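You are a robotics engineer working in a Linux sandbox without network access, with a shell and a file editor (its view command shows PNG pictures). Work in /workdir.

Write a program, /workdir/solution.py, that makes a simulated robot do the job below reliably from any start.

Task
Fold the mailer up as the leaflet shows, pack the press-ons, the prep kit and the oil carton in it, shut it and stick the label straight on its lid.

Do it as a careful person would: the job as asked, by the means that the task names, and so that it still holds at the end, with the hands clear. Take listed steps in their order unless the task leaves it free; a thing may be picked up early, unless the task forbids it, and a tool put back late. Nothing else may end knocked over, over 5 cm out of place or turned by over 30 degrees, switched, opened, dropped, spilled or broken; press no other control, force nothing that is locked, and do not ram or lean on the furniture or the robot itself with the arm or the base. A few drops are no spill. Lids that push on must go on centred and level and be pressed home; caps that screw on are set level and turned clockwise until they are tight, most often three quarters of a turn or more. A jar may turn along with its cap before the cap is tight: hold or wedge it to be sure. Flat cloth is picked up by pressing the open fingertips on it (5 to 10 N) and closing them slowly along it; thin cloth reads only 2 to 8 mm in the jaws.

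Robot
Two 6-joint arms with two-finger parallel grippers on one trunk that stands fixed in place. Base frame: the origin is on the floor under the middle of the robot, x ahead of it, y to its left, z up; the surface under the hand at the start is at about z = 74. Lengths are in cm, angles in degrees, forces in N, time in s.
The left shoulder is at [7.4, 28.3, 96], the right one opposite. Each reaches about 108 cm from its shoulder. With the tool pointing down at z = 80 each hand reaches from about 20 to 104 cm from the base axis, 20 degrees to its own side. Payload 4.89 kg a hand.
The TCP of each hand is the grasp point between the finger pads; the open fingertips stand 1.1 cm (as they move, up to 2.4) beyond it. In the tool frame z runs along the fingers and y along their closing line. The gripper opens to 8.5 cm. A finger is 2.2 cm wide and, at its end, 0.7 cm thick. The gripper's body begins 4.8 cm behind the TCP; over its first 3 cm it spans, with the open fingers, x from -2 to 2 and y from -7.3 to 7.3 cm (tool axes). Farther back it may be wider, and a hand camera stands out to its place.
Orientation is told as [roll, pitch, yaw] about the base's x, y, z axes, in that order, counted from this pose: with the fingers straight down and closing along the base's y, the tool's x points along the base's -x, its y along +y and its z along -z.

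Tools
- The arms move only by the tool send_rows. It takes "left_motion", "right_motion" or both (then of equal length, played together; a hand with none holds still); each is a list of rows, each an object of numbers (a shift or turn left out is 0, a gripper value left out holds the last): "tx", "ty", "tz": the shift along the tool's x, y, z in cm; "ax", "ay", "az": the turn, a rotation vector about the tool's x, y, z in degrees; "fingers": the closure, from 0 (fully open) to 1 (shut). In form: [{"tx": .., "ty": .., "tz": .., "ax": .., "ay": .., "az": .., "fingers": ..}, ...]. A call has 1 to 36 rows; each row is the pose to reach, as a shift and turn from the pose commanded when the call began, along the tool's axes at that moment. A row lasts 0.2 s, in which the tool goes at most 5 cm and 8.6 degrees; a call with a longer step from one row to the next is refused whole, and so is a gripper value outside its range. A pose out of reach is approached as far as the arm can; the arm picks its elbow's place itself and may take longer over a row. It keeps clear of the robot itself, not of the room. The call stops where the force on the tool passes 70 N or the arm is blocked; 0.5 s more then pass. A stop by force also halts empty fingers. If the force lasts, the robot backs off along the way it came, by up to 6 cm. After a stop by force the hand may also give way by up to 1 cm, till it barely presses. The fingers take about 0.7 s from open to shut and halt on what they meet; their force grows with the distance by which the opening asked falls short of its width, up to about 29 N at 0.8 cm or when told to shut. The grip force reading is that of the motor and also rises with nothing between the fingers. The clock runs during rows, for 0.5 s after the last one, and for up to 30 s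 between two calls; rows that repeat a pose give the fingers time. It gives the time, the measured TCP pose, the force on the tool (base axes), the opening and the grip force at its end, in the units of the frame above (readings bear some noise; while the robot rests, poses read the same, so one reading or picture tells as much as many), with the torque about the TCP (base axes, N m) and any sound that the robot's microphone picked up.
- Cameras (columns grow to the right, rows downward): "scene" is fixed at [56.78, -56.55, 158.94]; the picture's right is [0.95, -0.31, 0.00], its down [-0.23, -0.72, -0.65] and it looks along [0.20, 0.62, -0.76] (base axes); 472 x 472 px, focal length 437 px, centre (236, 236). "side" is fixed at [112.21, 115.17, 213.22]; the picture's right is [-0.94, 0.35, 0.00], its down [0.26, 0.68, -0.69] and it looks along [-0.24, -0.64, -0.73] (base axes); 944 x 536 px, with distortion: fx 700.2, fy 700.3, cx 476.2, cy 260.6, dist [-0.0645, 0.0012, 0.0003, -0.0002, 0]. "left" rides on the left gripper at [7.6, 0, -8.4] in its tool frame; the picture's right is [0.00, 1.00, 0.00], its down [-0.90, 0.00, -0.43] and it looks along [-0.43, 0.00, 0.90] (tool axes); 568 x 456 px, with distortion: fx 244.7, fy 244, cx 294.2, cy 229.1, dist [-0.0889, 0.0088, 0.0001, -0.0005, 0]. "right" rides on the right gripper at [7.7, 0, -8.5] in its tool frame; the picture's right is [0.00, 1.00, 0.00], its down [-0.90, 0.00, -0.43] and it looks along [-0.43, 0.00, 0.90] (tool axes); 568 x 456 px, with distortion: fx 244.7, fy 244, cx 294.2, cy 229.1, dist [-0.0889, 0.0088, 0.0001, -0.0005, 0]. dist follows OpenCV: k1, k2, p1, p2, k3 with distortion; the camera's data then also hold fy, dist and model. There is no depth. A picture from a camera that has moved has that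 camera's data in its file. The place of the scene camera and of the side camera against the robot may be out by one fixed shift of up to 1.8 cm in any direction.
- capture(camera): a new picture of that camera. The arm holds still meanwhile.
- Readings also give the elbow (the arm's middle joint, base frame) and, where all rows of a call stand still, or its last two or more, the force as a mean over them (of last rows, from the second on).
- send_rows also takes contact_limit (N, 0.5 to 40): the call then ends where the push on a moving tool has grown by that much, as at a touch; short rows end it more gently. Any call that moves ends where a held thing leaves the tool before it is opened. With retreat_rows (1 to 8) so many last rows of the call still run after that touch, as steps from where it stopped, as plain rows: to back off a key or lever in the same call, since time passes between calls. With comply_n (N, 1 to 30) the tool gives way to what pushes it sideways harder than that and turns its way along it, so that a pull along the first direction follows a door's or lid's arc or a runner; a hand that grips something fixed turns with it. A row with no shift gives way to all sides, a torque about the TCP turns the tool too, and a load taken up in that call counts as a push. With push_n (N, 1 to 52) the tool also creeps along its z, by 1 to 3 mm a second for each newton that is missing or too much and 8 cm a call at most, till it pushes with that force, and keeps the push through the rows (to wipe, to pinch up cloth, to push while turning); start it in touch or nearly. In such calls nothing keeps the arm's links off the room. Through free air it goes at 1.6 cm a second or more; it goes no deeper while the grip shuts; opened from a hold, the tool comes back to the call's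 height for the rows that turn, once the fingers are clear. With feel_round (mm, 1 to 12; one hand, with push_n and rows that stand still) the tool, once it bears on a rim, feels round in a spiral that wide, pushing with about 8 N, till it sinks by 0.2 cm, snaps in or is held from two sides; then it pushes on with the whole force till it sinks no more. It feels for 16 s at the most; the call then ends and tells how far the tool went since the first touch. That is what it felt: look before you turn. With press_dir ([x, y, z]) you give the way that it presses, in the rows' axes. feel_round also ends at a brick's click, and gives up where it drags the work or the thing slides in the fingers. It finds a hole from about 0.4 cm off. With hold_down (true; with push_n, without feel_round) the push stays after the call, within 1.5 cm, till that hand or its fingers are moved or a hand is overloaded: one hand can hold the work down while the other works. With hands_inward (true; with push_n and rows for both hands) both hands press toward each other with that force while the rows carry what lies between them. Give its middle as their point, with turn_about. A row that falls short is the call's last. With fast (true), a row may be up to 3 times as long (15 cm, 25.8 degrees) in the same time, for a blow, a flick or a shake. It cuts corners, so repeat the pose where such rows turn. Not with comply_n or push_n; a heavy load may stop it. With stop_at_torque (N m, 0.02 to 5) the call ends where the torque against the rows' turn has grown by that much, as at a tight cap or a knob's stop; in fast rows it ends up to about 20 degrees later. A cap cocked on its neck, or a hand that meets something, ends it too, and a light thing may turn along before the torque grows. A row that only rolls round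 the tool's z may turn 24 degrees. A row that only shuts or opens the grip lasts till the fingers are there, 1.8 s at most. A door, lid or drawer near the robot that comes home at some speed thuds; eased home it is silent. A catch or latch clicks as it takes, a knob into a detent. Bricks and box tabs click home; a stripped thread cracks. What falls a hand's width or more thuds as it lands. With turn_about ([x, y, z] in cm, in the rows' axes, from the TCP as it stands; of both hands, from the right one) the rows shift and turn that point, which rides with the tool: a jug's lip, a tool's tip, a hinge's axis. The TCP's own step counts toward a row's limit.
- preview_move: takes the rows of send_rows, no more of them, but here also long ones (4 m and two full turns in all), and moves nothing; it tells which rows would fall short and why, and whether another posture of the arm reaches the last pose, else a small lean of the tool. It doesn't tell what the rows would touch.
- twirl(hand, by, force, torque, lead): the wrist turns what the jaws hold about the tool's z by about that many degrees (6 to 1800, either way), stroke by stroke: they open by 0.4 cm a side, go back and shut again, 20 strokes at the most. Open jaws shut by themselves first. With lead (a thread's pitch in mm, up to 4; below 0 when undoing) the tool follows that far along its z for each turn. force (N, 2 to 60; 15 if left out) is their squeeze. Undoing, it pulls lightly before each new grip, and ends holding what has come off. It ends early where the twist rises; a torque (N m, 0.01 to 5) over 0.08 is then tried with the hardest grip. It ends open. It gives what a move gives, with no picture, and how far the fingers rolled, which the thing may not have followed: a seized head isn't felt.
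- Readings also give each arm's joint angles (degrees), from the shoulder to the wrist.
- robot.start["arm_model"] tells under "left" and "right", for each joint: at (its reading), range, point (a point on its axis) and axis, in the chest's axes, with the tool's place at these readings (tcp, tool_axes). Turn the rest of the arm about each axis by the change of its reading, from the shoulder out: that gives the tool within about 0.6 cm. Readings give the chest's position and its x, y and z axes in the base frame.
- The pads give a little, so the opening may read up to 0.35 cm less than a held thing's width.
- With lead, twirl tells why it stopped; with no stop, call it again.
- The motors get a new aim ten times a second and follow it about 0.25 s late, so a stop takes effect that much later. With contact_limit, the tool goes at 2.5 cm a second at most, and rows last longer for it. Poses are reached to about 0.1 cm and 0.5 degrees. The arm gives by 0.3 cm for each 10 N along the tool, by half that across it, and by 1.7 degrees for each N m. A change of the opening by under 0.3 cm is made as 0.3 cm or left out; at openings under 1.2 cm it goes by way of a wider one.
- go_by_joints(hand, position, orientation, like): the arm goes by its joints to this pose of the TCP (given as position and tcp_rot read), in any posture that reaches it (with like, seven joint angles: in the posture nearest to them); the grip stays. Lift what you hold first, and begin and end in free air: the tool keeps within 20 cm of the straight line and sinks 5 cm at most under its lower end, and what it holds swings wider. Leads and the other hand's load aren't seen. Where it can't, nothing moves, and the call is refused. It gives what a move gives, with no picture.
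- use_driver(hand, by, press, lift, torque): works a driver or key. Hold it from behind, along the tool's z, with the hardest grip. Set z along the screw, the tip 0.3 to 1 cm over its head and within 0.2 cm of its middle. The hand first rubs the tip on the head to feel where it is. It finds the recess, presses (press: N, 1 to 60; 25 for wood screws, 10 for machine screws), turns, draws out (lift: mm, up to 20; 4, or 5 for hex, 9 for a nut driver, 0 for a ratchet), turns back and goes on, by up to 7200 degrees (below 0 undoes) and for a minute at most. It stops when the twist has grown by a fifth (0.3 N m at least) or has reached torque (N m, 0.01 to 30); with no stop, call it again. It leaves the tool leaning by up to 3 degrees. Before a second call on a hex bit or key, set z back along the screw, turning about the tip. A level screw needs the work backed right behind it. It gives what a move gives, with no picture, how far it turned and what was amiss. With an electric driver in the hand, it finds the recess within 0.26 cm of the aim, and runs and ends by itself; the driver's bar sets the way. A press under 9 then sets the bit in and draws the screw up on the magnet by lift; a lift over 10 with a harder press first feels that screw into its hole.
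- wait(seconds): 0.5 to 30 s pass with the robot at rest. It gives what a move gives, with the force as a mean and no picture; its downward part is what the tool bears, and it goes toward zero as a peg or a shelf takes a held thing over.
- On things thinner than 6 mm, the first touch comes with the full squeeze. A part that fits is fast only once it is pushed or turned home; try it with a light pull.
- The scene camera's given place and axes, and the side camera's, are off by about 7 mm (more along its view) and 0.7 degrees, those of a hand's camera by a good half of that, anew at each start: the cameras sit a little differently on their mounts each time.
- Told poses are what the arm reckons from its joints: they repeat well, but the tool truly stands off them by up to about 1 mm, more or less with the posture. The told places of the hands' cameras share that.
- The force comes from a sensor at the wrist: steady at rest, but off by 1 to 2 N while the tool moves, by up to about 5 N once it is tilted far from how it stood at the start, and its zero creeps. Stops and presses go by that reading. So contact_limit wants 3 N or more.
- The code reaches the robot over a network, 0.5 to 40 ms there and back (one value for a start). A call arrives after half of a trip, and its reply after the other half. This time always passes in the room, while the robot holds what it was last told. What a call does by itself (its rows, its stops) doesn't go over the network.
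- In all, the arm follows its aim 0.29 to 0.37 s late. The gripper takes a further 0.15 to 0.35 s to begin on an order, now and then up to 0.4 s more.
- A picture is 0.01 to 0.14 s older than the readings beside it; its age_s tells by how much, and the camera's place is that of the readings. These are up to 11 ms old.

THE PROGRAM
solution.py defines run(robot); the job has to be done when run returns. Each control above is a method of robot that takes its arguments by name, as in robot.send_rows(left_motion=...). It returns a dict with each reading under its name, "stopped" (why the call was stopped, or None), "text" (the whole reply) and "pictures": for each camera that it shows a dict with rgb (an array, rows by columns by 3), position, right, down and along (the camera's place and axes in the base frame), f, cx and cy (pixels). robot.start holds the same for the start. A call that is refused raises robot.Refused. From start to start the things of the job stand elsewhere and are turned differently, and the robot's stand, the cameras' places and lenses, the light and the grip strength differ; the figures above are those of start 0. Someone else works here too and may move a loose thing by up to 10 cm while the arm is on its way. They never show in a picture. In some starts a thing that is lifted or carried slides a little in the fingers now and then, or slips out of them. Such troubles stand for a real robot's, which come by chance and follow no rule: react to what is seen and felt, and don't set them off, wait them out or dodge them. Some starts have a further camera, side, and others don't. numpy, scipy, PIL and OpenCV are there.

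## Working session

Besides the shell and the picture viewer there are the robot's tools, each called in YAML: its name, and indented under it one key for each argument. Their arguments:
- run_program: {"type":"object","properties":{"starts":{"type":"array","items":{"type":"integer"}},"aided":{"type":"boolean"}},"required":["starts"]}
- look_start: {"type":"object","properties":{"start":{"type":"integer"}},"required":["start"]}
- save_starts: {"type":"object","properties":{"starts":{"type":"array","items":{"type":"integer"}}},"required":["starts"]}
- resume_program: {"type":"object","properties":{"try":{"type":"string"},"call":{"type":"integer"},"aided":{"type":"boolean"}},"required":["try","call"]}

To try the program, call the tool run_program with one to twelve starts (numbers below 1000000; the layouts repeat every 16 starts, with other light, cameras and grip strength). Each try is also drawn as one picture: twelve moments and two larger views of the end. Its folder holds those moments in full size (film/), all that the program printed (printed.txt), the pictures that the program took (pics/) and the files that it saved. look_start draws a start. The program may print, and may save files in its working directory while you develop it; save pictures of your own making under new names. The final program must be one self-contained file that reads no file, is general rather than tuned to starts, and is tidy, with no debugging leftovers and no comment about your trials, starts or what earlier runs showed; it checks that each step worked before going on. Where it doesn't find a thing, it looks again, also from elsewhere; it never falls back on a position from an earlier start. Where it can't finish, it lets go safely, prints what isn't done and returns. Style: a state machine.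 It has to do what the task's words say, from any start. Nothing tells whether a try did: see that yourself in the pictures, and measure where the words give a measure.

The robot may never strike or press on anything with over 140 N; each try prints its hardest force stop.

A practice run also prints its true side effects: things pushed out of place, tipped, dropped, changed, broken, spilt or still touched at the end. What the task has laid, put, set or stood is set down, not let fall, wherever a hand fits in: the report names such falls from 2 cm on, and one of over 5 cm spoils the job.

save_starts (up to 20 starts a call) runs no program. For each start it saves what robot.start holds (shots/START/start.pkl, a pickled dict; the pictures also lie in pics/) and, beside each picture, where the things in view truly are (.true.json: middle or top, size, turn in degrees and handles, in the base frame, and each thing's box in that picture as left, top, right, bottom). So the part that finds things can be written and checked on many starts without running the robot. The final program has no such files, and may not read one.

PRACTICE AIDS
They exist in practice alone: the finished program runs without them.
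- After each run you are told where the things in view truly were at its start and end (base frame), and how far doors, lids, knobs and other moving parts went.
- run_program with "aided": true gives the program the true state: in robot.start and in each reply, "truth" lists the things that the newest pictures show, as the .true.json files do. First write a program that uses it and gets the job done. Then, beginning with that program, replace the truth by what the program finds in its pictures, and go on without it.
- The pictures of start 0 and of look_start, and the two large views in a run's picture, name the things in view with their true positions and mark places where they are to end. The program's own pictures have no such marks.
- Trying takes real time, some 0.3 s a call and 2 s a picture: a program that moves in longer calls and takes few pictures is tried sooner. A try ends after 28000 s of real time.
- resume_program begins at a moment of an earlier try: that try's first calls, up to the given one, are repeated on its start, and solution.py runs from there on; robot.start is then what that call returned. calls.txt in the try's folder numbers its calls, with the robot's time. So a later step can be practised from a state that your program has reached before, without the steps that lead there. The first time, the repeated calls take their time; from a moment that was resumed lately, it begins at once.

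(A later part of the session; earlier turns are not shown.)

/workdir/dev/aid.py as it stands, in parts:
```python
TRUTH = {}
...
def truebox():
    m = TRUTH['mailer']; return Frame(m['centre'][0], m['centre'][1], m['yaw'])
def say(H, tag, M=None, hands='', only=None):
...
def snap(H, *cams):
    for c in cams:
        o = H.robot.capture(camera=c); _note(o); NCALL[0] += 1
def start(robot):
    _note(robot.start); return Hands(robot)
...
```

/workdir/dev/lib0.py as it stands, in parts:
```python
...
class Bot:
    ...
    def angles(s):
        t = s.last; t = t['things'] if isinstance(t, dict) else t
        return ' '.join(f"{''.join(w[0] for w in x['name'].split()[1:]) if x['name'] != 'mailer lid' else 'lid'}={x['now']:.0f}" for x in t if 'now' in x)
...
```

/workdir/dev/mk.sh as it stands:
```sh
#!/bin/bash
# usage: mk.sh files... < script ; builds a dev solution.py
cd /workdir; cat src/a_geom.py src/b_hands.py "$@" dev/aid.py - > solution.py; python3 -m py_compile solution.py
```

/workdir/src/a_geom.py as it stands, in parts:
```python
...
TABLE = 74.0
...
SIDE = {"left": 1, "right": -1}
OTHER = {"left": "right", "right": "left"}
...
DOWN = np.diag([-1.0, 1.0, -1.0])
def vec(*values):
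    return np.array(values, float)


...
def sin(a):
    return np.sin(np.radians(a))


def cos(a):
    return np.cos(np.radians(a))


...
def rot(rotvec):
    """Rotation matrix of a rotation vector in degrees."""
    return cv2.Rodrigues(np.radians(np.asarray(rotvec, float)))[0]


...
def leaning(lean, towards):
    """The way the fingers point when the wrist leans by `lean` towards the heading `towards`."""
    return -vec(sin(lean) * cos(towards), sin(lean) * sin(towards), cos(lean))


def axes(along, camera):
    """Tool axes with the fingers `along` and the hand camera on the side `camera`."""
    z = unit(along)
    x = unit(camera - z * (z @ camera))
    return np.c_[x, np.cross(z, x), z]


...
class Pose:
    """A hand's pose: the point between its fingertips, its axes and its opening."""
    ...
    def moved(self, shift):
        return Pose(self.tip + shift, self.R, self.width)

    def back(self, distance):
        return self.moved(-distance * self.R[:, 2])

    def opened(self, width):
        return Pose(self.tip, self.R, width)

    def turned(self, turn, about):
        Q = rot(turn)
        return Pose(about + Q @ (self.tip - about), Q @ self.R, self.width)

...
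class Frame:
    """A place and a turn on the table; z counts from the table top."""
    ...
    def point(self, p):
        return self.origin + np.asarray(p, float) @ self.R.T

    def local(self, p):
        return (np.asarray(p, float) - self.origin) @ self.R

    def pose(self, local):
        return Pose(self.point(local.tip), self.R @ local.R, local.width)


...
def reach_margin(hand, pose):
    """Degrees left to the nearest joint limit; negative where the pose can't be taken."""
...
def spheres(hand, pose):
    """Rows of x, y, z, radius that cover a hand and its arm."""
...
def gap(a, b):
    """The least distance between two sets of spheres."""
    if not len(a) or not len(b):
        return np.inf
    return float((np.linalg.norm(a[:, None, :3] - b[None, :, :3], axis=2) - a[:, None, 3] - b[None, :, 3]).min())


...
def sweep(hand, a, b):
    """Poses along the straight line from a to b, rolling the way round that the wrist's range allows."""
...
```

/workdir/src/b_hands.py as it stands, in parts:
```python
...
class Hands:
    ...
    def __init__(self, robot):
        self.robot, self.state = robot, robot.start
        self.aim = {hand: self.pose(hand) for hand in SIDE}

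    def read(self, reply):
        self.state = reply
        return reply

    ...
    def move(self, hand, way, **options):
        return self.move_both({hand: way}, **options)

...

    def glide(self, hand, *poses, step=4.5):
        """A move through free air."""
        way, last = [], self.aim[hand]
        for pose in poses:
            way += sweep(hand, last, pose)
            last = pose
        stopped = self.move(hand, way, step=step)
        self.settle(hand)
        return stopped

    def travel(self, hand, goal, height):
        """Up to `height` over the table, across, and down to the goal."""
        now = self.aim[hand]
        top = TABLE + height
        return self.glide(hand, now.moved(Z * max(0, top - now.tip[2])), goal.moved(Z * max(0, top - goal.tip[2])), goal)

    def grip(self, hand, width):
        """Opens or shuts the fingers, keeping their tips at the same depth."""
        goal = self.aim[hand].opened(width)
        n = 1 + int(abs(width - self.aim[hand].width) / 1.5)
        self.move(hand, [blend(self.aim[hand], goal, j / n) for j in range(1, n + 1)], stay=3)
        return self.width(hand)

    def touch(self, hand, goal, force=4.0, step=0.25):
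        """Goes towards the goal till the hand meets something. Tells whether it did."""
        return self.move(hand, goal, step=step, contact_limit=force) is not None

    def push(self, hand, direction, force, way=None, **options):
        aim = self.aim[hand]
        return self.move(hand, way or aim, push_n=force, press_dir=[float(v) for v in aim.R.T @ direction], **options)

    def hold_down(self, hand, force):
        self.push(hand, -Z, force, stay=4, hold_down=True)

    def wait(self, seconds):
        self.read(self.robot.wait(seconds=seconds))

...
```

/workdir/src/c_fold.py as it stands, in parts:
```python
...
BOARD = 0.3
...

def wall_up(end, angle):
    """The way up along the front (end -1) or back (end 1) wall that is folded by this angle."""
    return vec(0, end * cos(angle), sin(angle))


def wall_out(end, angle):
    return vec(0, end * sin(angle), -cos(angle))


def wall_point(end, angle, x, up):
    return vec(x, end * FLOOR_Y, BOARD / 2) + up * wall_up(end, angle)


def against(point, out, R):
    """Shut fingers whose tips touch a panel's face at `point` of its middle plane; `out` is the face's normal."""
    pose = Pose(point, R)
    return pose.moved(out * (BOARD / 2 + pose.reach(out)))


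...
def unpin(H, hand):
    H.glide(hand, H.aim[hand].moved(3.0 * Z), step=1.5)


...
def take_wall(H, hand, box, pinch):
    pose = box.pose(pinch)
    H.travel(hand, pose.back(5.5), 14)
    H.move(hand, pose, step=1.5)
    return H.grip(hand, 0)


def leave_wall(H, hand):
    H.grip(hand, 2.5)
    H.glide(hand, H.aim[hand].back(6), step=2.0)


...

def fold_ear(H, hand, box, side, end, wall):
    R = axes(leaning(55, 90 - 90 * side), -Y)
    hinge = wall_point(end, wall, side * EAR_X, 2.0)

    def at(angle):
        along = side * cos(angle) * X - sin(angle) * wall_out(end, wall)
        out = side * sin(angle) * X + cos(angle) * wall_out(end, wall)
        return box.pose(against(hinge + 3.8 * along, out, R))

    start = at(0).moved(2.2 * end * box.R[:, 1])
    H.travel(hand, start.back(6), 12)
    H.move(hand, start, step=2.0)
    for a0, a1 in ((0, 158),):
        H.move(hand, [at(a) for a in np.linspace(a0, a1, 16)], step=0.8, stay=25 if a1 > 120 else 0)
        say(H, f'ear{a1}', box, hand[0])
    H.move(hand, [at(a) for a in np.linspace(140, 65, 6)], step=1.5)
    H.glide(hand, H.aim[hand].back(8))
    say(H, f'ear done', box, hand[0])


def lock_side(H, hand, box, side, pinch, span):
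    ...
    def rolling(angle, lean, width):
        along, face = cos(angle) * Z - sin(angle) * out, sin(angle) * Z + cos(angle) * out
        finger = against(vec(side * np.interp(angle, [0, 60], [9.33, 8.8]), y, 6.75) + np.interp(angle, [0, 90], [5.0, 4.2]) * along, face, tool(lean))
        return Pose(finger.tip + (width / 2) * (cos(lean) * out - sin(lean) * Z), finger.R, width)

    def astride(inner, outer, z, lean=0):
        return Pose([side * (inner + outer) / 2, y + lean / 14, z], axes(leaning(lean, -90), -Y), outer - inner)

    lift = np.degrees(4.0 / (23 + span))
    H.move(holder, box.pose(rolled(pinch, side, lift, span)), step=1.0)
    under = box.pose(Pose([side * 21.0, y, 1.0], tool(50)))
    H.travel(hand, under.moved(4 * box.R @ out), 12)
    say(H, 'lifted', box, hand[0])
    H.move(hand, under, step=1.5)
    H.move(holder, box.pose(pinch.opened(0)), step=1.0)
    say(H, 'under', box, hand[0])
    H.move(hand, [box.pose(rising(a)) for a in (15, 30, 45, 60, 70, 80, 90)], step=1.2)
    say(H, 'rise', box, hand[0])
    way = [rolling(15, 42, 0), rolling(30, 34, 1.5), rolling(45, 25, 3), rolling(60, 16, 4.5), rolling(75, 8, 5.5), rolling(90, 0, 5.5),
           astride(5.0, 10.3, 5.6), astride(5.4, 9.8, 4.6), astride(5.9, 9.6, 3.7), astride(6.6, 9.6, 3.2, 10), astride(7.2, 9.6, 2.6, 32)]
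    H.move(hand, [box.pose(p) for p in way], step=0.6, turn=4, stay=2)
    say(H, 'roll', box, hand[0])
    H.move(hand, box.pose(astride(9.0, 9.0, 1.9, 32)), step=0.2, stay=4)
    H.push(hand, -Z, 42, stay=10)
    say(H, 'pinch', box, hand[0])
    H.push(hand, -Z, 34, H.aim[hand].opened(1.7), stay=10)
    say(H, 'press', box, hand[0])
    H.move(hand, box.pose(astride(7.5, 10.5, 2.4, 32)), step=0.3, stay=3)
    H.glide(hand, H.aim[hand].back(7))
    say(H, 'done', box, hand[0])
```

resume_program:
  try: "026_start6"
  call: 103
  aided: true

```text
start 6: the program ran to its end; ended at 307 s after 10 calls; force stops 0; side effects: order box front is still touched; picture: runs/027_start6/film.png
truly, at the start (base frame, cm): mailer middle [60.0, -4.8, 74.1], turned -90.0 degrees; press-ons middle [89.5, 20.9, 74.8], turned -73.0 degrees; mailer inside top [60.4, -4.8, 74.3], turned -90.0 degrees; prep kit middle [70.0, 26.8, 74.8], turned -135.0 degrees; oil carton middle [57.3, 30.6, 74.9], turned 19.0 degrees; label middle [70.9, -39.2, 81.5], turned -85.0 degrees; mailer right back ear middle [69.1, -16.4, 74.1], turned to 0.0 degrees (shut 90.0, open 0.0); label feeder middle [73.7, -39.0, 77.7], turned -85.0 degrees; mailer right inner wall middle [60.0, -24.5, 74.1], turned to 0.0 degrees (shut 90.0, open 0.0); mailer right wall top middle [60.0, -21.0, 74.1], turned to 0.0 degrees (shut 90.0, open 0.0); mailer right outer wall middle [60.0, -17.4, 74.1], turned to -0.0 degrees (shut 90.0, open 0.0); mailer right lid wing middle [78.2, -15.4, 74.1], turned to 0.0 degrees (shut 90.0, open 0.0); mailer left inner wall middle [60.0, 14.9, 74.1], turned to 0.0 degrees (shut 90.0, open 0.0); mailer back wall middle [69.2, -4.8, 74.1], turned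 to -0.0 degrees (shut 90.0, open 0.0); mailer right front ear middle [51.0, -16.4, 74.1], turned to -0.0 degrees (shut 90.0, open 0.0); mailer left wall top middle [60.0, 11.4, 74.1], turned to 0.0 degrees (shut 90.0, open 0.0)
truly, at the end (base frame, cm): mailer middle [59.8, -5.5, 74.2], turned -92.0 degrees; press-ons middle [89.5, 20.9, 74.8], turned -73.0 degrees; mailer inside top [60.2, -5.5, 74.3], turned -92.0 degrees; prep kit middle [70.0, 26.8, 74.8], turned -135.0 degrees; oil carton middle [57.3, 30.6, 74.9], turned 19.0 degrees; label middle [70.9, -39.2, 81.5], turned -85.0 degrees; mailer right wall top middle [59.5, -14.6, 80.8], turned to 70.5 degrees (shut 90.0, open 0.0); mailer left front ear middle [56.8, 3.6, 77.3], turned to 89.5 degrees (shut 90.0, open 0.0); mailer front wall middle [53.9, -5.3, 77.4], turned to 89.6 degrees (shut 90.0, open 0.0); mailer right front ear middle [56.3, -14.4, 77.3], turned to 89.5 degrees (shut 90.0, open 0.0); mailer left wall top middle [60.1, 3.5, 80.6], turned to 90.9 degrees (shut 90.0, open 0.0); mailer left inner wall middle [60.1, 3.1, 77.4], turned to 88.4 degrees (shut 90.0, open 0.0); mailer right inner wall middle [59.6, -14.0, 77.7], turned to 104.8 degrees (shut 90.0, open 0.0); mailer right outer wall middle [59.5, -14.9, 77.4], turned to 89.6 degrees (shut 90.0, open 0.0); mailer left outer wall middle [60.1, 3.8, 77.4], turned to 89.6 degrees (shut 90.0, open 0.0); mailer right back ear middle [62.9, -14.7, 77.3], turned to 89.5 degrees (shut 90.0, open 0.0)
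truly, parts that move: mailer right back ear turns from 90 (shut) to 0 (open) degrees: 0 at the start, -18.5 to 148.9 on the way, 89.5 at the end; mailer right inner wall turns from 90 (shut) to 0 (open) degrees: 0 at the start, 0 to 104.8 on the way, 104.8 at the end; mailer right wall top turns from 90 (shut) to 0 (open) degrees: 0 at the start, -0.9 to 98.2 on the way, 70.5 at the end; mailer right outer wall turns from 90 (shut) to 0 (open) degrees: -0 at the start, -0 to 89.6 on the way, 89.6 at the end; mailer right lid wing turns from 90 (shut) to 0 (open) degrees: 0 at the start, 0 to 1.1 on the way, 1 at the end; mailer left inner wall turns from 90 (shut) to 0 (open) degrees: 0 at the start, 0 to 119.4 on the way, 88.4 at the end; mailer back wall turns from 90 (shut) to 0 (open) degrees: -0 at the start, -0 to 88.8 on the way, 88.8 at the end; mailer right front ear turns from 90 (shut) to 0 (open) degrees: -0 at the start, -0 to 156.7 on the way, 89.5 at the end
[a] c1 t=287 R[8.48,1.7,2.69] F[-8.4,-6.1,4.3] w2.35 | [59.9, -5.6, 74.1] -92 t0 | riw=68 row=89 rwt=95
[b] c2 t=289 R[8.63,1.72,2.73] F[-7.6,-6.2,6.8] w2.08 | [59.9, -5.6, 74.1] -92 t0 | riw=80 row=89 rwt=86
[close] c3 t=291 R[8.7,1.73,2.73] F[-9.7,-5.3,7.4] w1.93 | [59.9, -5.6, 74.1] -92 t0 | riw=87 row=89 rwt=82
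17.4
[15] c4 t=293 R[8.72,1.73,2.74] F[-8.1,-7.7,15.7] w1.88 | [59.9, -5.7, 74.1] -92 t0 | riw=88 row=89 rwt=81
[25] c5 t=296 R[8.74,1.79,2.58] F[-9.2,-5.3,23.6] w1.88 | [59.9, -5.7, 74.1] -92 t0 | riw=89 row=89 rwt=80
[35] c6 t=298 R[8.92,1.83,1.4] F[-2.4,-6.1,36.6] w1.45 | [59.9, -5.7, 74.1] -92 t0 | riw=104 row=90 rwt=71
[42] c7 t=301 R[8.93,1.78,1.34] F[-2.2,-5.2,42.1] w1.40 | [59.9, -5.7, 74.1] -92 t0 | riw=105 row=90 rwt=71
[press] c8 t=304 R[8.97,1.72,1.28] F[-4.1,-3.2,32.9] w1.73 | [59.9, -5.7, 74.1] -92 t0 | riw=104 row=90 rwt=72
[up] c10 t=307 R[9.15,-2.51,7.63] F[-1.6,-1.8,-1.2] w3.00 | [59.8, -5.5, 74.2] -92 t0 | riw=105 row=90 rwt=70
```

```bash
cd /workdir && python3 - <<'E'
s = open('src/c_fold.py').read()
i = s.index("    way = [rolling(15, 42, 0)")
head = s[:i]
j = head.index("    lift = np.degrees")
s = head[:j] + "    if span:\n" + ''.join('    ' + l + '\n' for l in head[j:].splitlines()) + '''    way = [rolling(15, 42, 0), rolling(30, 34, 1.5), rolling(45, 25, 3), rolling(60, 16, 4.5), rolling(75, 8, 5.5), rolling(90, 0, 5.5),
           astride(5.0, 10.3, 5.6), astride(5.4, 9.8, 4.6), astride(5.7, 9.6, 3.4, 15), astride(5.8, 9.6, 1.7, 32)]
    H.move(hand, [box.pose(p) for p in way], step=0.6, turn=4, stay=2)
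    say(H, 'roll', box, hand[0])
    for p in (astride(6.8, 9.6, 1.6, 32), astride(7.7, 9.6, 1.8, 32), astride(9.1, 9.1, 2.0, 32)):
        H.move(hand, box.pose(p), step=0.1, stay=4)
        say(H, 'close', box, hand[0], 'riw rwt row liw lwt low'); print(H.state[hand + '_grasp_force'])
    H.push(hand, -Z, 42, stay=10)
    say(H, 'pinch', box, hand[0])
    H.push(hand, -Z, 34, H.aim[hand].opened(1.7), stay=10)
    say(H, 'press', box, hand[0])
    H.move(hand, box.pose(astride(7.5, 10.5, 2.4, 32)), step=0.3, stay=3)
    H.glide(hand, H.aim[hand].back(7))
    say(H, 'done', box, hand[0])
'''
open('src/c_fold.py', 'w').write(s)
E
dev/mk.sh src/c_fold.py <<'E'
def run(robot):
    H = start(robot); box = truebox()
    H.aim['left'] = H.aim['left'].opened(0)
    print(H.state['left_grasp_force'])
    lock_side(H, 'right', box, 1, None, 0)
    leave_wall(H, 'left')
    H.glide('left', H.aim['left'].back(5))
E
```

```text
(no output)
```

resume_program:
  try: "026_start6"
  call: 102
  aided: true

```text
start 6: the program ran to its end; ended at 309 s after 11 calls; force stops 0; side effects: none; picture: runs/028_start6/film.png
truly, at the start (base frame, cm): mailer middle [60.0, -4.8, 74.1], turned -90.0 degrees; press-ons middle [89.5, 20.9, 74.8], turned -73.0 degrees; mailer inside top [60.4, -4.8, 74.3], turned -90.0 degrees; prep kit middle [70.0, 26.8, 74.8], turned -135.0 degrees; oil carton middle [57.3, 30.6, 74.9], turned 19.0 degrees; label middle [70.9, -39.2, 81.5], turned -85.0 degrees; mailer right back ear middle [69.1, -16.4, 74.1], turned to 0.0 degrees (shut 90.0, open 0.0); label feeder middle [73.7, -39.0, 77.7], turned -85.0 degrees; mailer right inner wall middle [60.0, -24.5, 74.1], turned to 0.0 degrees (shut 90.0, open 0.0); mailer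 right wall top middle [60.0, -21.0, 74.1], turned to 0.0 degrees (shut 90.0, open 0.0); mailer right outer wall middle [60.0, -17.4, 74.1], turned to -0.0 degrees (shut 90.0, open 0.0); mailer right lid wing middle [78.2, -15.4, 74.1], turned to 0.0 degrees (shut 90.0, open 0.0); mailer left inner wall middle [60.0, 14.9, 74.1], turned to 0.0 degrees (shut 90.0, open 0.0); mailer back wall middle [69.2, -4.8, 74.1], turned to -0.0 degrees (shut 90.0, open 0.0); mailer right front ear middle [51.0, -16.4, 74.1], turned to -0.0 degrees (shut 90.0, open 0.0); mailer left wall top middle [60.0, 11.4, 74.1], turned to 0.0 degrees (shut 90.0, open 0.0)
truly, at the end (base frame, cm): mailer middle [59.8, -5.5, 74.1], turned -92.0 degrees; press-ons middle [89.5, 20.9, 74.8], turned -73.0 degrees; mailer inside top [60.2, -5.5, 74.3], turned -92.0 degrees; prep kit middle [70.0, 26.8, 74.8], turned -135.0 degrees; oil carton middle [57.3, 30.6, 74.9], turned 19.0 degrees; label middle [70.9, -39.2, 81.5], turned -85.0 degrees; mailer right wall top middle [59.5, -14.5, 80.6], turned to 93.6 degrees (shut 90.0, open 0.0); mailer right front ear middle [56.2, -14.4, 77.3], turned to 89.5 degrees (shut 90.0, open 0.0); mailer right outer wall middle [59.5, -14.9, 77.4], turned to 89.6 degrees (shut 90.0, open 0.0); mailer right inner wall middle [59.5, -14.2, 77.4], turned to 85.8 degrees (shut 90.0, open 0.0); mailer right back ear middle [62.8, -14.6, 77.3], turned to 89.5 degrees (shut 90.0, open 0.0); mailer right lid wing middle [65.4, -16.3, 86.4], turned to 0.9 degrees (shut 90.0, open 0.0); mailer left wall top middle [60.1, 3.5, 80.6], turned to 91.0 degrees (shut 90.0, open 0.0); mailer front wall middle [53.9, -5.3, 77.4], turned to 89.9 degrees (shut 90.0, open 0.0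); mailer left lid wing middle [66.2, 4.9, 86.5], turned to 0.2 degrees (shut 90.0, open 0.0); mailer left front ear middle [56.8, 3.6, 77.3], turned to 89.5 degrees (shut 90.0, open 0.0)
truly, parts that move: mailer right back ear turns from 90 (shut) to 0 (open) degrees: 0 at the start, -18.5 to 148.9 on the way, 89.5 at the end; mailer right inner wall turns from 90 (shut) to 0 (open) degrees: 0 at the start, 0 to 109.5 on the way, 85.8 at the end; mailer right wall top turns from 90 (shut) to 0 (open) degrees: 0 at the start, -0.9 to 99.3 on the way, 93.6 at the end; mailer right outer wall turns from 90 (shut) to 0 (open) degrees: -0 at the start, -0 to 90.4 on the way, 89.6 at the end; mailer right lid wing turns from 90 (shut) to 0 (open) degrees: 0 at the start, 0 to 1.1 on the way, 0.9 at the end; mailer left inner wall turns from 90 (shut) to 0 (open) degrees: 0 at the start, 0 to 119.4 on the way, 88.4 at the end; mailer back wall turns from 90 (shut) to 0 (open) degrees: -0 at the start, -0 to 88.8 on the way, 88.8 at the end; mailer right front ear turns from 90 (shut) to 0 (open) degrees: -0 at the start, -0 to 156.7 on the way, 89.5 at the end
19.5
[roll] c1 t=286 R[7.74,1.77,2.07] F[3.5,-2.2,7.8] w3.85 | [59.8, -5.5, 74.1] -92 t0 | fw=90 lfe=90 liw=88 low=90 lwt=91 rbe=90 rfe=90 riw=52 row=90 rwt=99
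[close] c2 t=289 R[8.06,1.76,1.85] F[-1.6,-0.7,3.7] w2.92 | [59.8, -5.5, 74.1] -92 t0 | liw=88 low=90 lwt=91 riw=60 row=90 rwt=99
4.8
[close] c3 t=292 R[8.51,1.76,1.95] F[-4.8,-2.3,2.6] w2.20 | [59.8, -5.6, 74.1] -92 t0 | liw=88 low=90 lwt=91 riw=83 row=89 rwt=84
9.8
[close] c4 t=295 R[9.01,1.75,1.98] F[-1.3,-1.1,-0.2] w0.93 | [59.8, -5.5, 74.2] -92 t0 | liw=88 low=90 lwt=91 riw=110 row=90 rwt=71
19.8
   SOUND heard: click, click
[pinch] c5 t=298 R[9.0,1.86,1.26] F[1.5,-7.1,41.9] w0.95 | [59.8, -5.5, 74.2] -92 t0 | fw=90 lfe=90 liw=88 low=90 lwt=91 rbe=90 rfe=90 riw=89 row=90 rwt=91
[press] c6 t=301 R[8.96,1.68,1.06] F[-1.5,-6.9,33.5] w1.65 | [59.8, -5.5, 74.1] -92 t0 | fw=90 lfe=90 liw=88 low=90 lwt=91 rbe=90 rfe=90 riw=86 row=90 rwt=94
[done] c8 t=304 R[9.06,-1.91,6.87] F[-1.4,-1.4,-0.7] w3.05 | [59.8, -5.5, 74.1] -92 t0 | fw=90 lfe=90 liw=88 low=90 lwt=91 rbe=90 rfe=90 riw=86 row=90 rwt=94
```

```bash
cd /workdir && python3 - <<'E'
s = open('src/c_fold.py').read()
i = s.index("    if span:\n"); j = s.index("    way = [rolling(15, 42, 0)")
s = s[:i] + ''.join(l[4:] + '\n' for l in s[i:j].splitlines()[1:]) + s[j:]
s = s.replace("astride(5.8, 9.6, 1.7, 32)]", "astride(5.8, 9.6, 2.1, 32)]").replace("astride(6.8, 9.6, 1.6, 32)", "astride(6.8, 9.6, 1.8, 32)")
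open('src/c_fold.py', 'w').write(s)
import pickle, json
print(json.dumps([t for t in json.load(open('shots/6/pics/000_scene.true.json')) if 'mailer' not in t['name'] or t['name']=='mailer'])[:1800] if 1 else '')
E
cat > src/d_pack.py <<'E'


# ---------------------------------------------------------------- packing

GOODS = {"press-ons": (10.0, 5.2, 1.7), "prep kit": (8.5, 3.6, 1.6), "oil carton": (11.5, 2.0, 1.8)}
# in the mailer's frame: the middle of the underside, the heading of the camera's end, the roll about the long axis
STOWED = {"press-ons": (vec(-2.1, 0, BOARD), -90, 5), "prep kit": (vec(3.6, 0, BOARD), -90, -8),
          "oil carton": (vec(0.5, -2.0, 2.0), 180, 0)}


def grasp(name, lean):
    """Open fingers astride a thing, in its own frame, the wrist leaning along it."""
    return Pose([0, 0, 0.35 + 1.1 * sin(abs(lean))], axes(leaning(lean, 0), X), GOODS[name][1] + 2.2)


def pick(H, hand, name, place, lean):
    options = [Frame(*place.origin[:2], place.yaw + flip).pose(grasp(name, lean)) for flip in (0, 180)]
    pose = max(options, key=lambda p: reach_margin(hand, p))
    H.travel(hand, pose.moved(4 * Z), 12)
    H.move(hand, pose, step=1.5)
    width = H.grip(hand, GOODS[name][1] - 1.0)
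    say(H, 'grip', None, hand[0], 'none')
    H.move(hand, H.aim[hand].moved(4 * Z), step=1.5, carrying=True)
    return width


def stow(H, hand, box, name, lean):
    at, towards, roll = STOWED[name]
    turn = rot(towards * Z)
    held = grasp(name, lean).opened(H.aim[hand].width)
    held = Pose(at + turn @ held.tip, turn @ held.R, held.width).turned(roll * Y, at)
    pose = box.pose(held.moved(GOODS[name][1] / 2 * sin(abs(roll)) * Z))
    H.travel(hand, pose.moved(8 * Z), 9)
    say(H, 'over', box, hand[0], 'none')
    H.move(hand, pose.moved(0.8 * Z), step=1.0)
    say(H, 'low', box, hand[0], 'none')
    H.touch(hand, pose.moved(-0.5 * Z), 3.5, 0.15)
    say(H, 'down', box, hand[0], 'none')
    H.grip(hand, GOODS[name][1] + 0.7)
    say(H, 'open', box, hand[0], 'none')
    H.glide(hand, H.aim[hand].moved(9 * Z), step=2.0)
E
dev/mk.sh src/c_fold.py src/d_pack.py <<'E'
def run(robot):
    H = start(robot)
    H.travel('right', Pose([50, -30, 98], DOWN), 20)
    for name, lean in (('press-ons', 15), ('prep kit', 15), ('oil carton', 0)):
        snap(H, 'scene')
        t = TRUTH[name]
        pick(H, 'left', name, Frame(t['centre'][0], t['centre'][1], t['yaw']), lean)
        box = truebox()
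        stow(H, 'left', box, name, lean)
        snap(H, 'left')
        t = TRUTH[name]; print(name, np.round(truebox().local(t['centre']), 2), t['yaw'], t.get('tilt'))
E
```

```text
Traceback (most recent call last):
  File "<stdin>", line 7, in <module>
TypeError: string indices must be integers, not 'str'
```

resume_program:
  try: "028_start6"
  call: 113
  aided: true

```text
start 6: the program ran to its end; ended at 388 s after 35 calls; force stops 0; side effects: none; picture: runs/029_start6/film.png
truly, at the start (base frame, cm): mailer middle [60.0, -4.8, 74.1], turned -90.0 degrees; press-ons middle [89.5, 20.9, 74.8], turned -73.0 degrees; mailer inside top [60.4, -4.8, 74.3], turned -90.0 degrees; prep kit middle [70.0, 26.8, 74.8], turned -135.0 degrees; oil carton middle [57.3, 30.6, 74.9], turned 19.0 degrees; label middle [70.9, -39.2, 81.5], turned -85.0 degrees; mailer right back ear middle [69.1, -16.4, 74.1], turned to 0.0 degrees (shut 90.0, open 0.0); label feeder middle [73.7, -39.0, 77.7], turned -85.0 degrees; mailer right inner wall middle [60.0, -24.5, 74.1], turned to 0.0 degrees (shut 90.0, open 0.0); mailer right wall top middle [60.0, -21.0, 74.1], turned to 0.0 degrees (shut 90.0, open 0.0); mailer right outer wall middle [60.0, -17.4, 74.1], turned to -0.0 degrees (shut 90.0, open 0.0); mailer right lid wing middle [78.2, -15.4, 74.1], turned to 0.0 degrees (shut 90.0, open 0.0); mailer left inner wall middle [60.0, 14.9, 74.1], turned to 0.0 degrees (shut 90.0, open 0.0); mailer back wall middle [69.2, -4.8, 74.1], turned to -0.0 degrees (shut 90.0, open 0.0); mailer right front ear middle [51.0, -16.4, 74.1], turned to -0.0 degrees (shut 90.0, open 0.0); mailer left wall top middle [60.0, 11.4, 74.1], turned to 0.0 degrees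 (shut 90.0, open 0.0)
truly, at the end (base frame, cm): mailer middle [39.6, -46.8, 8.6], turned -91.0 degrees; press-ons middle [60.4, -3.4, 74.8], turned -5.0 degrees; mailer inside top [39.2, -46.8, 8.9], turned -91.0 degrees; prep kit middle [52.1, -23.3, 74.8], turned -173.0 degrees; oil carton middle [58.0, 33.8, 74.9], turned 18.0 degrees; label middle [70.9, -39.2, 81.5], turned -85.0 degrees; label feeder middle [73.7, -39.0, 77.7], turned -85.0 degrees
truly, parts that move: mailer right back ear turns from 90 (shut) to 0 (open) degrees: 0 at the start, 0 to 90.3 on the way, 89.5 at the end; mailer right inner wall turns from 90 (shut) to 0 (open) degrees: 0 at the start, 0 to 109.5 on the way, 86.2 at the end; mailer right wall top turns from 90 (shut) to 0 (open) degrees: 0 at the start, 0 to 99.3 on the way, 93.2 at the end; mailer right outer wall turns from 90 (shut) to 0 (open) degrees: -0 at the start, -0 to 90.4 on the way, 89.6 at the end; mailer right lid wing turns from 90 (shut) to 0 (open) degrees: 0 at the start, 0 to 0.9 on the way, 0.9 at the end; mailer left inner wall turns from 90 (shut) to 0 (open) degrees: 0 at the start, 0 to 89.1 on the way, 89.1 at the end; mailer back wall turns from 90 (shut) to 0 (open) degrees: -0 at the start, -0 to 90.8 on the way, 90.8 at the end; mailer right front ear turns from 90 (shut) to 0 (open) degrees: -0 at the start, -0 to 90.2 on the way, 89.5 at the end
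[grip] c5 t=322 L[89.5,20.9,74.79] F[-0.1,0.3,-1.3] w5.20 | [60.0, -5.4, 74.1] -93 t0 | 
[over] c7 t=326 L[-1.92,0.05,9.51] F[-0.2,0.5,-0.6] w5.20 | [52.1, -19.7, 74.1] -82 t0 | 
[low] c8 t=328 L[-1.68,0.17,4.58] F[-9.7,-1.5,49.0] w5.20 | [51.7, -19.7, 74.6] -81 t3 | 
[down] c9 t=330 L[-1.58,0.23,4.59] F[-0.4,0.6,2.0] w5.20 | [51.6, -19.7, 74.5] -82 t2 | 
[open] c10 t=331 L[-1.55,0.25,4.66] F[-1.2,0.0,7.2] w5.92 | [51.5, -19.7, 74.6] -82 t2 | 
press-ons [-14.82  10.97   0.8 ] -5.0 0
[grip] c16 t=340 L[70.0,26.7,74.71] F[0.6,0.1,-0.7] w3.60 | [51.6, -19.6, 74.1] -82 t0 | 
[over] c18 t=345 L[3.49,-0.16,9.18] F[-0.9,0.6,-1.3] w3.60 | [46.6, -34.2, 74.2] -55 t1 | 
[low] c19 t=347 L[3.64,-0.15,3.62] F[-2.4,-1.4,29.0] w3.60 | [46.4, -34.2, 74.5] -56 t3 | 
[down] c20 t=348 L[3.64,-0.16,3.78] F[-1.1,-0.4,5.1] w3.60 | [45.5, -34.4, 74.1] -62 t1 | 
[open] c21 t=351 L[3.69,-0.08,3.92] F[-0.7,-0.2,9.0] w4.33 | [45.0, -34.4, 74.2] -65 t0 | 
prep kit [-7.3  11.13  0.8 ] -173.0 0
[grip] c28 t=375 L[57.29,30.66,74.77] F[0.8,-3.1,7.2] w1.45 | [44.9, -34.5, 74.1] -66 t0 | 
[over] c30 t=380 L[-12.12,7.18,10.0] F[-0.1,0.2,-0.1] w1.05 | [45.1, -37.6, 74.1] -65 t3 | 
[low] c31 t=381 L[-12.13,7.2,10.02] F[-0.7,0.2,-0.2] w1.05 | [45.1, -37.6, 74.1] -65 t3 | 
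   SOUND heard: thud, thud
[down] c32 t=384 L[-12.12,7.17,9.33] F[0.2,0.5,-0.6] w1.05 | [45.5, -44.1, 8.0] -94 t80 | 
[open] c33 t=386 L[-12.12,7.17,9.39] F[0.1,0.5,-0.6] w2.75 | [39.6, -46.8, 8.6] -91 t124 | 
oil carton [-80.91  16.99   0.9 ] 18.0 0
```

```bash
cd /workdir && cat > src/a_model.py <<'E'


# ---------------------------------------------------------------- the mailer's shape
# Its frame: x to the right, y to the back, the origin under the middle of its floor.

BOARD = 0.3
FLOOR_X, FLOOR_Y = 9.33, 5.87
WALL, LID, TUCK = 6.5, 11.47, 5.95
EAR_X, WING_X = 9.0, 8.2
LID_Y = FLOOR_Y + WALL
TUCK_Y = LID_Y + LID


def oblong(x0, x1, y0, y1):
    return [(x0, y0), (x1, y0), (x1, y1), (x0, y1)]


def cut_blank():
    """Each panel's parent, a point on its crease, the way it reaches from there, and its flat outline."""
    tuck = [(7.7, TUCK_Y), (7.7, 27.7), (7.1, 29.1), (5.6, TUCK_Y + TUCK)]
    blank = {"floor": (None, (0, 0), Y, oblong(-FLOOR_X, FLOOR_X, -FLOOR_Y, FLOOR_Y)),
             "front": ("floor", (0, -FLOOR_Y), -Y, oblong(-EAR_X, EAR_X, -LID_Y, -FLOOR_Y)),
             "back": ("floor", (0, FLOOR_Y), Y, oblong(-EAR_X, EAR_X, FLOOR_Y, LID_Y)),
             "lid": ("back", (0, LID_Y), Y, oblong(-WING_X, WING_X, LID_Y, TUCK_Y)),
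             "tuck": ("lid", (0, TUCK_Y), Y, tuck + [(-x, y) for x, y in tuck[::-1]])}
    ear = [(EAR_X, 6.15), (14.1, 6.15), (14.5, 6.5), (14.5, 10.55), (12, 11.95), (EAR_X, 12.15)]
    wing = [(WING_X, 12.65), (9.5, 13.05), (11, 14), (12.5, 15.7), (13.75, 17.7), (13.75, 21.3), (WING_X, 23.3)]
    for side, s in (("left", -1), ("right", 1)):
        parts = {"front ear": ("front", EAR_X, [(x, -y) for x, y in ear]), "back ear": ("back", EAR_X, ear),
                 "wing": ("lid", WING_X, wing), "outer": ("floor", FLOOR_X, oblong(FLOOR_X, 15.84, -6.05, 6.05)),
                 "top": (side + " outer", 15.84, oblong(15.84, 16.51, -5.85, 5.85)),
                 "inner": (side + " top", 16.51, [(16.51, -5.65), (22.85, -5.35), (22.85, 5.35), (16.51, 5.65)])}
        for name, (parent, x, outline) in parts.items():
            blank[f"{side} {name}"] = (parent, (s * x, 0), s * X, [(s * x, y) for x, y in outline])
    return blank


BLANK = cut_blank()


def fold(folds):
    """Each panel's turn and shift in the mailer's frame, with the creases at these angles."""
    placed = {}
    for name, (parent, crease, away, _) in BLANK.items():
        R, shift = placed.get(parent, (np.eye(3), np.zeros(3)))
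        turn, at = rot(folds.get(name, 0.0) * np.cross(away, Z)), vec(*crease, BOARD / 2)
        placed[name] = R @ turn, shift + R @ (at - turn @ at)
    return placed


def panels(frame, folds, height=BOARD / 2):
    """Each panel's corners in the base frame, at this height within the board."""
    return {name: frame.point(np.c_[BLANK[name][3], np.full(len(BLANK[name][3]), height)] @ R.T + shift)
            for name, (R, shift) in fold(folds).items()}


def cover(corners, spacing=2.0, radius=0.5):
    """Spheres spread over a convex panel."""
    middle, points = corners.mean(0), []
    for a, b in zip(corners, np.roll(corners, -1, 0)):
        rim = np.linspace(a, b, 2 + int(np.linalg.norm(b - a) / spacing))[:-1]
        points += [middle + u * (rim - middle) for u in (1.0, 0.7, 0.35)]
    points = np.vstack(points + [middle])
    return np.c_[points, np.full(len(points), radius)]


def mailer_spheres(frame, folds):
    points = np.vstack([cover(corners) for corners in panels(frame, folds).values()])
    return points[points[:, 2] > TABLE + 1]
E
python3 - <<'E'
s = open('/workdir/src/c_fold.py').read()
i = s.index("# ----"); j = s.index("def wall_up")
s = s[:i] + "# ---------------------------------------------------------------- folding\n\n" + s[j:]
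open('/workdir/src/c_fold.py', 'w').write(s)
s = open('/workdir/src/b_hands.py').read()
i = s.index("    def travel("); j = s.index("    def grip(")
s = s[:i] + '''    def clearance(self, hand, pose, obstacles):
        body = spheres(hand, pose)
        if self.load[hand] is not None:
            load = self.load[hand]
            body = np.vstack([body, np.c_[pose.tip + load[:, :3] @ pose.R.T, load[:, 3]]])
        return gap(body, obstacles)

    def surroundings(self, hand):
        return np.vstack([spheres(OTHER[hand], self.aim[OTHER[hand]]), *self.obstacles.values()])

    def route(self, hand, goal, height):
        """The lowest and shortest way to the goal, by way of `height` over the table, that keeps clear of all."""
        now, around = self.aim[hand], self.surroundings(hand)
        wanted = min(2.0, self.clearance(hand, now, around) - 0.3, self.clearance(hand, goal, around) - 0.3)
        best = None
        for top in TABLE + vec(height, *(h for h in (14, 20, 29, 36) if h > height)):
            a, b = (p.moved(Z * max(0, top - p.tip[2])) for p in (now, goal))
            turning = [a] + sweep(hand, a, b)
            half = turning[len(turning) // 2]
            near = min(a.tip[0], b.tip[0]) - 10
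            corners = [[], [(b.tip[0], a.tip[1])], [(a.tip[0], b.tip[1])], [(near, a.tip[1]), (near, b.tip[1])]]
            for via, R in [(via, R) for via in corners for R in ((half.R, b.R, a.R) if via else (a.R,))]:
                stops = [now, a] + [Pose([x, y, half.tip[2]], R, b.width) for x, y in via] + [b, goal]
                way = [p for first, second in zip(stops, stops[1:]) for p in sweep(hand, first, second)]
                score = min(min(self.clearance(hand, p, around) - wanted, reach_margin(hand, p) / 4 + 2) for p in way)
                if score >= 0:
                    return stops[1:]
                if best is None or score > best[0]:
                    best = score, stops[1:]
        return best[1]

    def travel(self, hand, goal, height=12.0, **options):
        return self.glide(hand, *self.route(hand, goal, height), **options)

''' + s[j:]
s = s.replace('''        self.aim = {hand: self.pose(hand) for hand in SIDE}
''', '''        self.aim = {hand: self.pose(hand) for hand in SIDE}
        self.load = {hand: None for hand in SIDE}
        self.obstacles = {}
''').replace('''    def glide(self, hand, *poses, step=4.5):''', '''    def glide(self, hand, *poses, step=4.5, carrying=False):''').replace("stopped = self.move(hand, way, step=step)", "stopped = self.move(hand, way, step=step, carrying=carrying)")
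open('/workdir/src/b_hands.py', 'w').write(s)
s = open('/workdir/src/d_pack.py').read()
s = s.replace("    say(H, 'grip', None, hand[0], 'none')\n", "    H.load[hand] = vec(*([x, 0, -0.5, GOODS[name][1] / 2 + 0.3] for x in np.linspace(-4.5, 4.5, 5)))\n")
s = s.replace("    say(H, 'open', box, hand[0], 'none')\n", "    say(H, 'open', box, hand[0], 'none')\n    H.load[hand] = None\n")
s = s.replace("    H.travel(hand, pose.moved(8 * Z), 9)\n    say(H, 'over', box, hand[0], 'none')\n", "    H.travel(hand, pose.moved(9 * Z), 10)\n")
open('/workdir/src/d_pack.py', 'w').write(s)
E
sed -i 's#src/a_geom.py src/b_hands.py#src/a_geom.py src/a_model.py src/b_hands.py#' dev/mk.sh
cat >> dev/aid.py <<'E'
FORMED = {'front': 90, 'back': 90, **{f'{s} {p}': 90 for s in SIDE for p in ('front ear', 'back ear', 'outer', 'top', 'inner')}}
E
dev/mk.sh src/c_fold.py src/d_pack.py <<'E'
def run(robot):
    H = start(robot)
    H.obstacles['mailer'] = mailer_spheres(truebox(), FORMED)
    H.travel('right', Pose([50, -30, 98], DOWN), 20)
    for name, lean in (('press-ons', 15), ('prep kit', 15), ('oil carton', 0)):
        for k in range(2):
            snap(H, 'scene')
            t = TRUTH[name]; print(t['centre'])
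            if pick(H, 'left', name, Frame(t['centre'][0], t['centre'][1], t['yaw']), lean) > GOODS[name][1] - 0.3: break
            H.grip('left', 4); H.load['left'] = None
        box = truebox()
        stow(H, 'left', box, name, lean)
        snap(H, 'left')
        t = TRUTH[name]; print(name, np.round(truebox().local(t['centre']), 2), t['yaw'], t.get('tilt'))
E
```

```text
(no output)
```

resume_program:
  try: "028_start6"
  call: 113
  aided: true

```text
start 6: the program ran to its end; ended at 376 s after 34 calls; force stops 0; side effects: none; picture: runs/030_start6/film.png
truly, at the start (base frame, cm): mailer middle [60.0, -4.8, 74.1], turned -90.0 degrees; press-ons middle [89.5, 20.9, 74.8], turned -73.0 degrees; mailer inside top [60.4, -4.8, 74.3], turned -90.0 degrees; prep kit middle [70.0, 26.8, 74.8], turned -135.0 degrees; oil carton middle [57.3, 30.6, 74.9], turned 19.0 degrees; label middle [70.9, -39.2, 81.5], turned -85.0 degrees; mailer right back ear middle [69.1, -16.4, 74.1], turned to 0.0 degrees (shut 90.0, open 0.0); label feeder middle [73.7, -39.0, 77.7], turned -85.0 degrees; mailer right inner wall middle [60.0, -24.5, 74.1], turned to 0.0 degrees (shut 90.0, open 0.0); mailer right wall top middle [60.0, -21.0, 74.1], turned to 0.0 degrees (shut 90.0, open 0.0); mailer right outer wall middle [60.0, -17.4, 74.1], turned to -0.0 degrees (shut 90.0, open 0.0); mailer right lid wing middle [78.2, -15.4, 74.1], turned to 0.0 degrees (shut 90.0, open 0.0); mailer left inner wall middle [60.0, 14.9, 74.1], turned to 0.0 degrees (shut 90.0, open 0.0); mailer back wall middle [69.2, -4.8, 74.1], turned to -0.0 degrees (shut 90.0, open 0.0); mailer right front ear middle [51.0, -16.4, 74.1], turned to -0.0 degrees (shut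 90.0, open 0.0); mailer left wall top middle [60.0, 11.4, 74.1], turned to 0.0 degrees (shut 90.0, open 0.0)
truly, at the end (base frame, cm): mailer middle [59.8, -5.5, 74.1], turned -92.0 degrees; press-ons middle [59.9, -3.1, 75.1], turned -2.0 degrees; mailer inside top [60.2, -5.5, 74.3], turned -92.0 degrees; prep kit middle [59.7, -9.1, 75.1], turned 178.0 degrees; oil carton middle [57.9, -5.9, 76.9], turned -92.0 degrees; label middle [70.9, -39.2, 81.5], turned -85.0 degrees; mailer lid middle [65.8, -5.7, 86.4], turned to 0.2 degrees (shut 90.0, open 0.0); mailer tuck flap middle [65.9, -5.7, 95.0], turned to 0.2 degrees (shut 90.0, open 0.0); mailer front wall middle [53.9, -5.3, 77.4], turned to 89.9 degrees (shut 90.0, open 0.0); mailer right wall top middle [59.5, -14.5, 80.6], turned to 93.5 degrees (shut 90.0, open 0.0); mailer left wall top middle [60.1, 3.5, 80.6], turned to 91.0 degrees (shut 90.0, open 0.0); mailer back wall middle [65.7, -5.7, 77.4], turned to 89.4 degrees (shut 90.0, open 0.0); mailer right lid wing middle [65.4, -16.3, 86.4], turned to 0.9 degrees (shut 90.0, open 0.0); mailer right inner wall middle [59.5, -14.2, 77.4], turned to 85.8 degrees (shut 90.0, open 0.0); mailer left lid wing middle [66.1, 4.9, 86.5], turned to 0.2 degrees (shut 90.0, open 0.0); mailer right outer wall middle [59.5, -14.9, 77.4], turned to 89.6 degrees (shut 90.0, open 0.0)
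truly, parts that move: mailer right back ear turns from 90 (shut) to 0 (open) degrees: 0 at the start, 0 to 89.5 on the way, 89.5 at the end; mailer right inner wall turns from 90 (shut) to 0 (open) degrees: 0 at the start, 0 to 85.8 on the way, 85.8 at the end; mailer right wall top turns from 90 (shut) to 0 (open) degrees: 0 at the start, 0 to 93.6 on the way, 93.5 at the end; mailer right outer wall turns from 90 (shut) to 0 (open) degrees: -0 at the start, -0 to 89.6 on the way, 89.6 at the end; mailer right lid wing turns from 90 (shut) to 0 (open) degrees: 0 at the start, 0 to 0.9 on the way, 0.9 at the end; mailer left inner wall turns from 90 (shut) to 0 (open) degrees: 0 at the start, 0 to 88.4 on the way, 88.4 at the end; mailer back wall turns from 90 (shut) to 0 (open) degrees: -0 at the start, -0 to 89.4 on the way, 89.4 at the end; mailer right front ear turns from 90 (shut) to 0 (open) degrees: -0 at the start, -0 to 89.5 on the way, 89.5 at the end
[89.5, 20.9, 74.8]
[low] c8 t=329 L[-2.04,0.0,2.11] F[0.3,0.6,-0.9] w5.20 | [59.8, -5.5, 74.1] -92 t0 | 
[down] c9 t=332 L[-2.02,-0.01,1.04] F[0.5,0.8,0.4] w5.20 | [59.8, -5.5, 74.1] -92 t0 | 
[open] c10 t=333 L[-2.08,0.09,0.9] F[0.1,0.0,-0.8] w5.92 | [59.8, -5.5, 74.1] -92 t0 | 
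press-ons [-2.    0.03  1.1 ] -2.0 0
[70.0, 26.8, 74.8]
[low] c19 t=350 L[3.49,0.01,2.07] F[-0.3,0.3,-1.0] w3.60 | [59.8, -5.5, 74.1] -92 t0 | 
[down] c20 t=351 L[3.48,0.02,1.97] F[-0.1,0.5,0.0] w3.60 | [59.8, -5.5, 74.1] -92 t0 | 
[open] c21 t=353 L[3.45,-0.0,1.98] F[-0.7,-0.2,2.9] w4.33 | [59.8, -5.5, 74.1] -92 t0 | 
prep kit [3.6  0.03 1.1 ] 178.0 0
[57.3, 30.6, 74.9]
[low] c30 t=370 L[0.49,-1.94,3.15] F[0.2,0.1,-0.4] w1.95 | [59.8, -5.5, 74.1] -92 t0 | 
[down] c31 t=372 L[0.51,-1.88,2.24] F[0.0,-0.2,0.6] w1.95 | [59.8, -5.5, 74.1] -92 t0 | 
[open] c32 t=374 L[0.51,-1.88,2.23] F[0.4,-0.4,1.3] w2.67 | [59.8, -5.5, 74.1] -92 t0 | 
oil carton [ 0.47 -1.88  2.9 ] -92.0 1
```

```bash
cd /workdir && python3 - <<'E'
s = open('src/d_pack.py').read()
s = s.replace('(vec(-2.1, 0, BOARD), -90, 5)', '(vec(-3.0, 0, BOARD), -90, 10)').replace('vec(3.6, 0, BOARD)', 'vec(3.7, 0, BOARD)')
open('src/d_pack.py', 'w').write(s)
s = open('src/c_fold.py').read()
s = s.replace('''def fold_ear(H, hand, box, side, end, wall):
    R = axes(leaning(55, 90 - 90 * side), -Y)
    hinge = wall_point(end, wall, side * EAR_X, 2.0)
''', '''def fold_ear(H, hand, box, side, end, wall, x=EAR_X, up=2.0):
    R = axes(leaning(55, 90 - 90 * side), -Y)
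    hinge = wall_point(end, wall, side * x, up)
''')
open('src/c_fold.py', 'w').write(s)
E
cat > src/e_shut.py <<'E'


# ---------------------------------------------------------------- shutting

def lid_point(lid, x, along):
    return wall_point(1, 90, x, WALL) + along * wall_up(1, 90 + lid)


def tuck_point(lid, tuck, x, along):
    return lid_point(lid, x, LID) + along * wall_up(1, 90 + lid + tuck)


def tuck_pinch(hand, x, tuck=0.0):
    """Fingers astride the tuck of the upright lid, leaning towards the hand's own side."""
    up = wall_up(1, 90 + tuck)
    return Pose(tuck_point(0, tuck, x, 3.0), axes(-cos(35) * up + SIDE[hand] * sin(35) * X, SIDE[hand] * X), 3.0)


def hold_box(H, hand, box):
    side = -SIDE[hand]
    R = axes(leaning(66, 90 - 90 * side), -Y)
    rest = box.pose(Pose([side * 8.9, -1.0, 7.5], R))
    H.travel(hand, rest.moved(1.2 * Z + 3 * side * box.R[:, 0]))
    H.move(hand, rest.moved(1.0 * Z))
    H.touch(hand, rest.moved(-0.8 * Z), 5)
    H.hold_down(hand, 20)


def bend_tuck(H, hand, box, x):
    H.move(hand, [box.pose(tuck_pinch(hand, x, a).opened(0)) for a in np.linspace(0, 96, 17)], step=1.5, turn=6, stay=10)
    say(H, 'bent', box, 'lr', 'lid tf')
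    H.move(hand, [box.pose(tuck_pinch(hand, x, a).opened(0)) for a in np.linspace(90, 54, 7)], step=1.5, turn=6)
    leave_wall(H, hand)
    say(H, 'left', box, hand[0], 'lid tf')


def tuck_in(H, hand, box, x):
    def at(lid, tuck, off=0.0):
        R = axes(leaning(np.clip(lid + tuck - 105, -30, 48), -90), -Y)
        return box.pose(Pose(tuck_point(lid, tuck, x, 3.5) + (BOARD / 2 + off) * wall_out(1, 90 + lid + tuck) + 1.1 * R[:, 0], R))

    H.travel(hand, at(0, 55, 2.5), 28)
    last = (0, 55)
    for goal in ((0, 75), (15, 80), (32, 85), (42, 100), (50, 110), (58, 110), (66, 108), (71, 106)):
        H.move(hand, [at(*p) for p in np.linspace(last, goal, 5)[1:]], step=0.8, turn=5)
        last = goal
        say(H, goal, box, hand[0], 'lid tf llw rlw')
    H.move(hand, at(71, 106, 3.0), step=0.5)
    say(H, 'off', box, hand[0], 'lid tf llw rlw')


def press_lid(H, hand, box, x):
    R = axes(leaning(10, -90), -Y)

    def at(lid):
        return box.pose(against(lid_point(lid, x, LID - 1.6), wall_out(1, 90 + lid), R))

    H.glide(hand, H.aim[hand].moved(7 * Z), at(62).moved(1.5 * Z))
    H.move(hand, [at(a) for a in np.linspace(62, 85, 6)], step=0.5)
    say(H, 85, box, hand[0], 'lid tf llw rlw')
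    H.push(hand, -Z, 10, stay=25)
    say(H, 'pressed', box, hand[0], 'lid tf llw rlw')
    H.glide(hand, H.aim[hand].moved(5 * Z), step=0.7)
    say(H, 'free', box, hand[0], 'lid tf llw rlw')
E
dev/mk.sh src/c_fold.py src/d_pack.py src/e_shut.py <<'E'
def run(robot):
    H = start(robot); folds = dict(FORMED)
    for hand in ('left', 'right'):
        box = truebox(); side = -SIDE[hand]; holder = OTHER[hand]
        H.obstacles['mailer'] = mailer_spheres(box, folds)
        H.travel(hand, box.pose(Pose([side * 22, -5, 20], axes(leaning(45, 90 - 90 * side), -Y))))
        take_wall(H, holder, box, tuck_pinch(holder, side * 1.0)); say(H, 'pinched', box, holder[0], 'lid tf')
        fold_ear(H, hand, box, side, 1, 90, WING_X, 13.6)
        folds[hand + ' wing'] = 88
        if hand == 'left': leave_wall(H, holder)
    box = truebox(); H.obstacles['mailer'] = mailer_spheres(box, folds)
    hold_box(H, 'right', box); say(H, 'held', box, 'r', 'lid tf llw rlw')
    bend_tuck(H, 'left', box, 1.0)
    folds['tuck'] = 55; H.obstacles['mailer'] = mailer_spheres(box, folds)
    tuck_in(H, 'left', box, 1.0)
    press_lid(H, 'left', box, 0.0)
    unpin(H, 'right'); H.wait(10); say(H, 'end', box, '', 'lid tf llw rlw')
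    snap(H, 'left')
E
```

```text
(no output)
```

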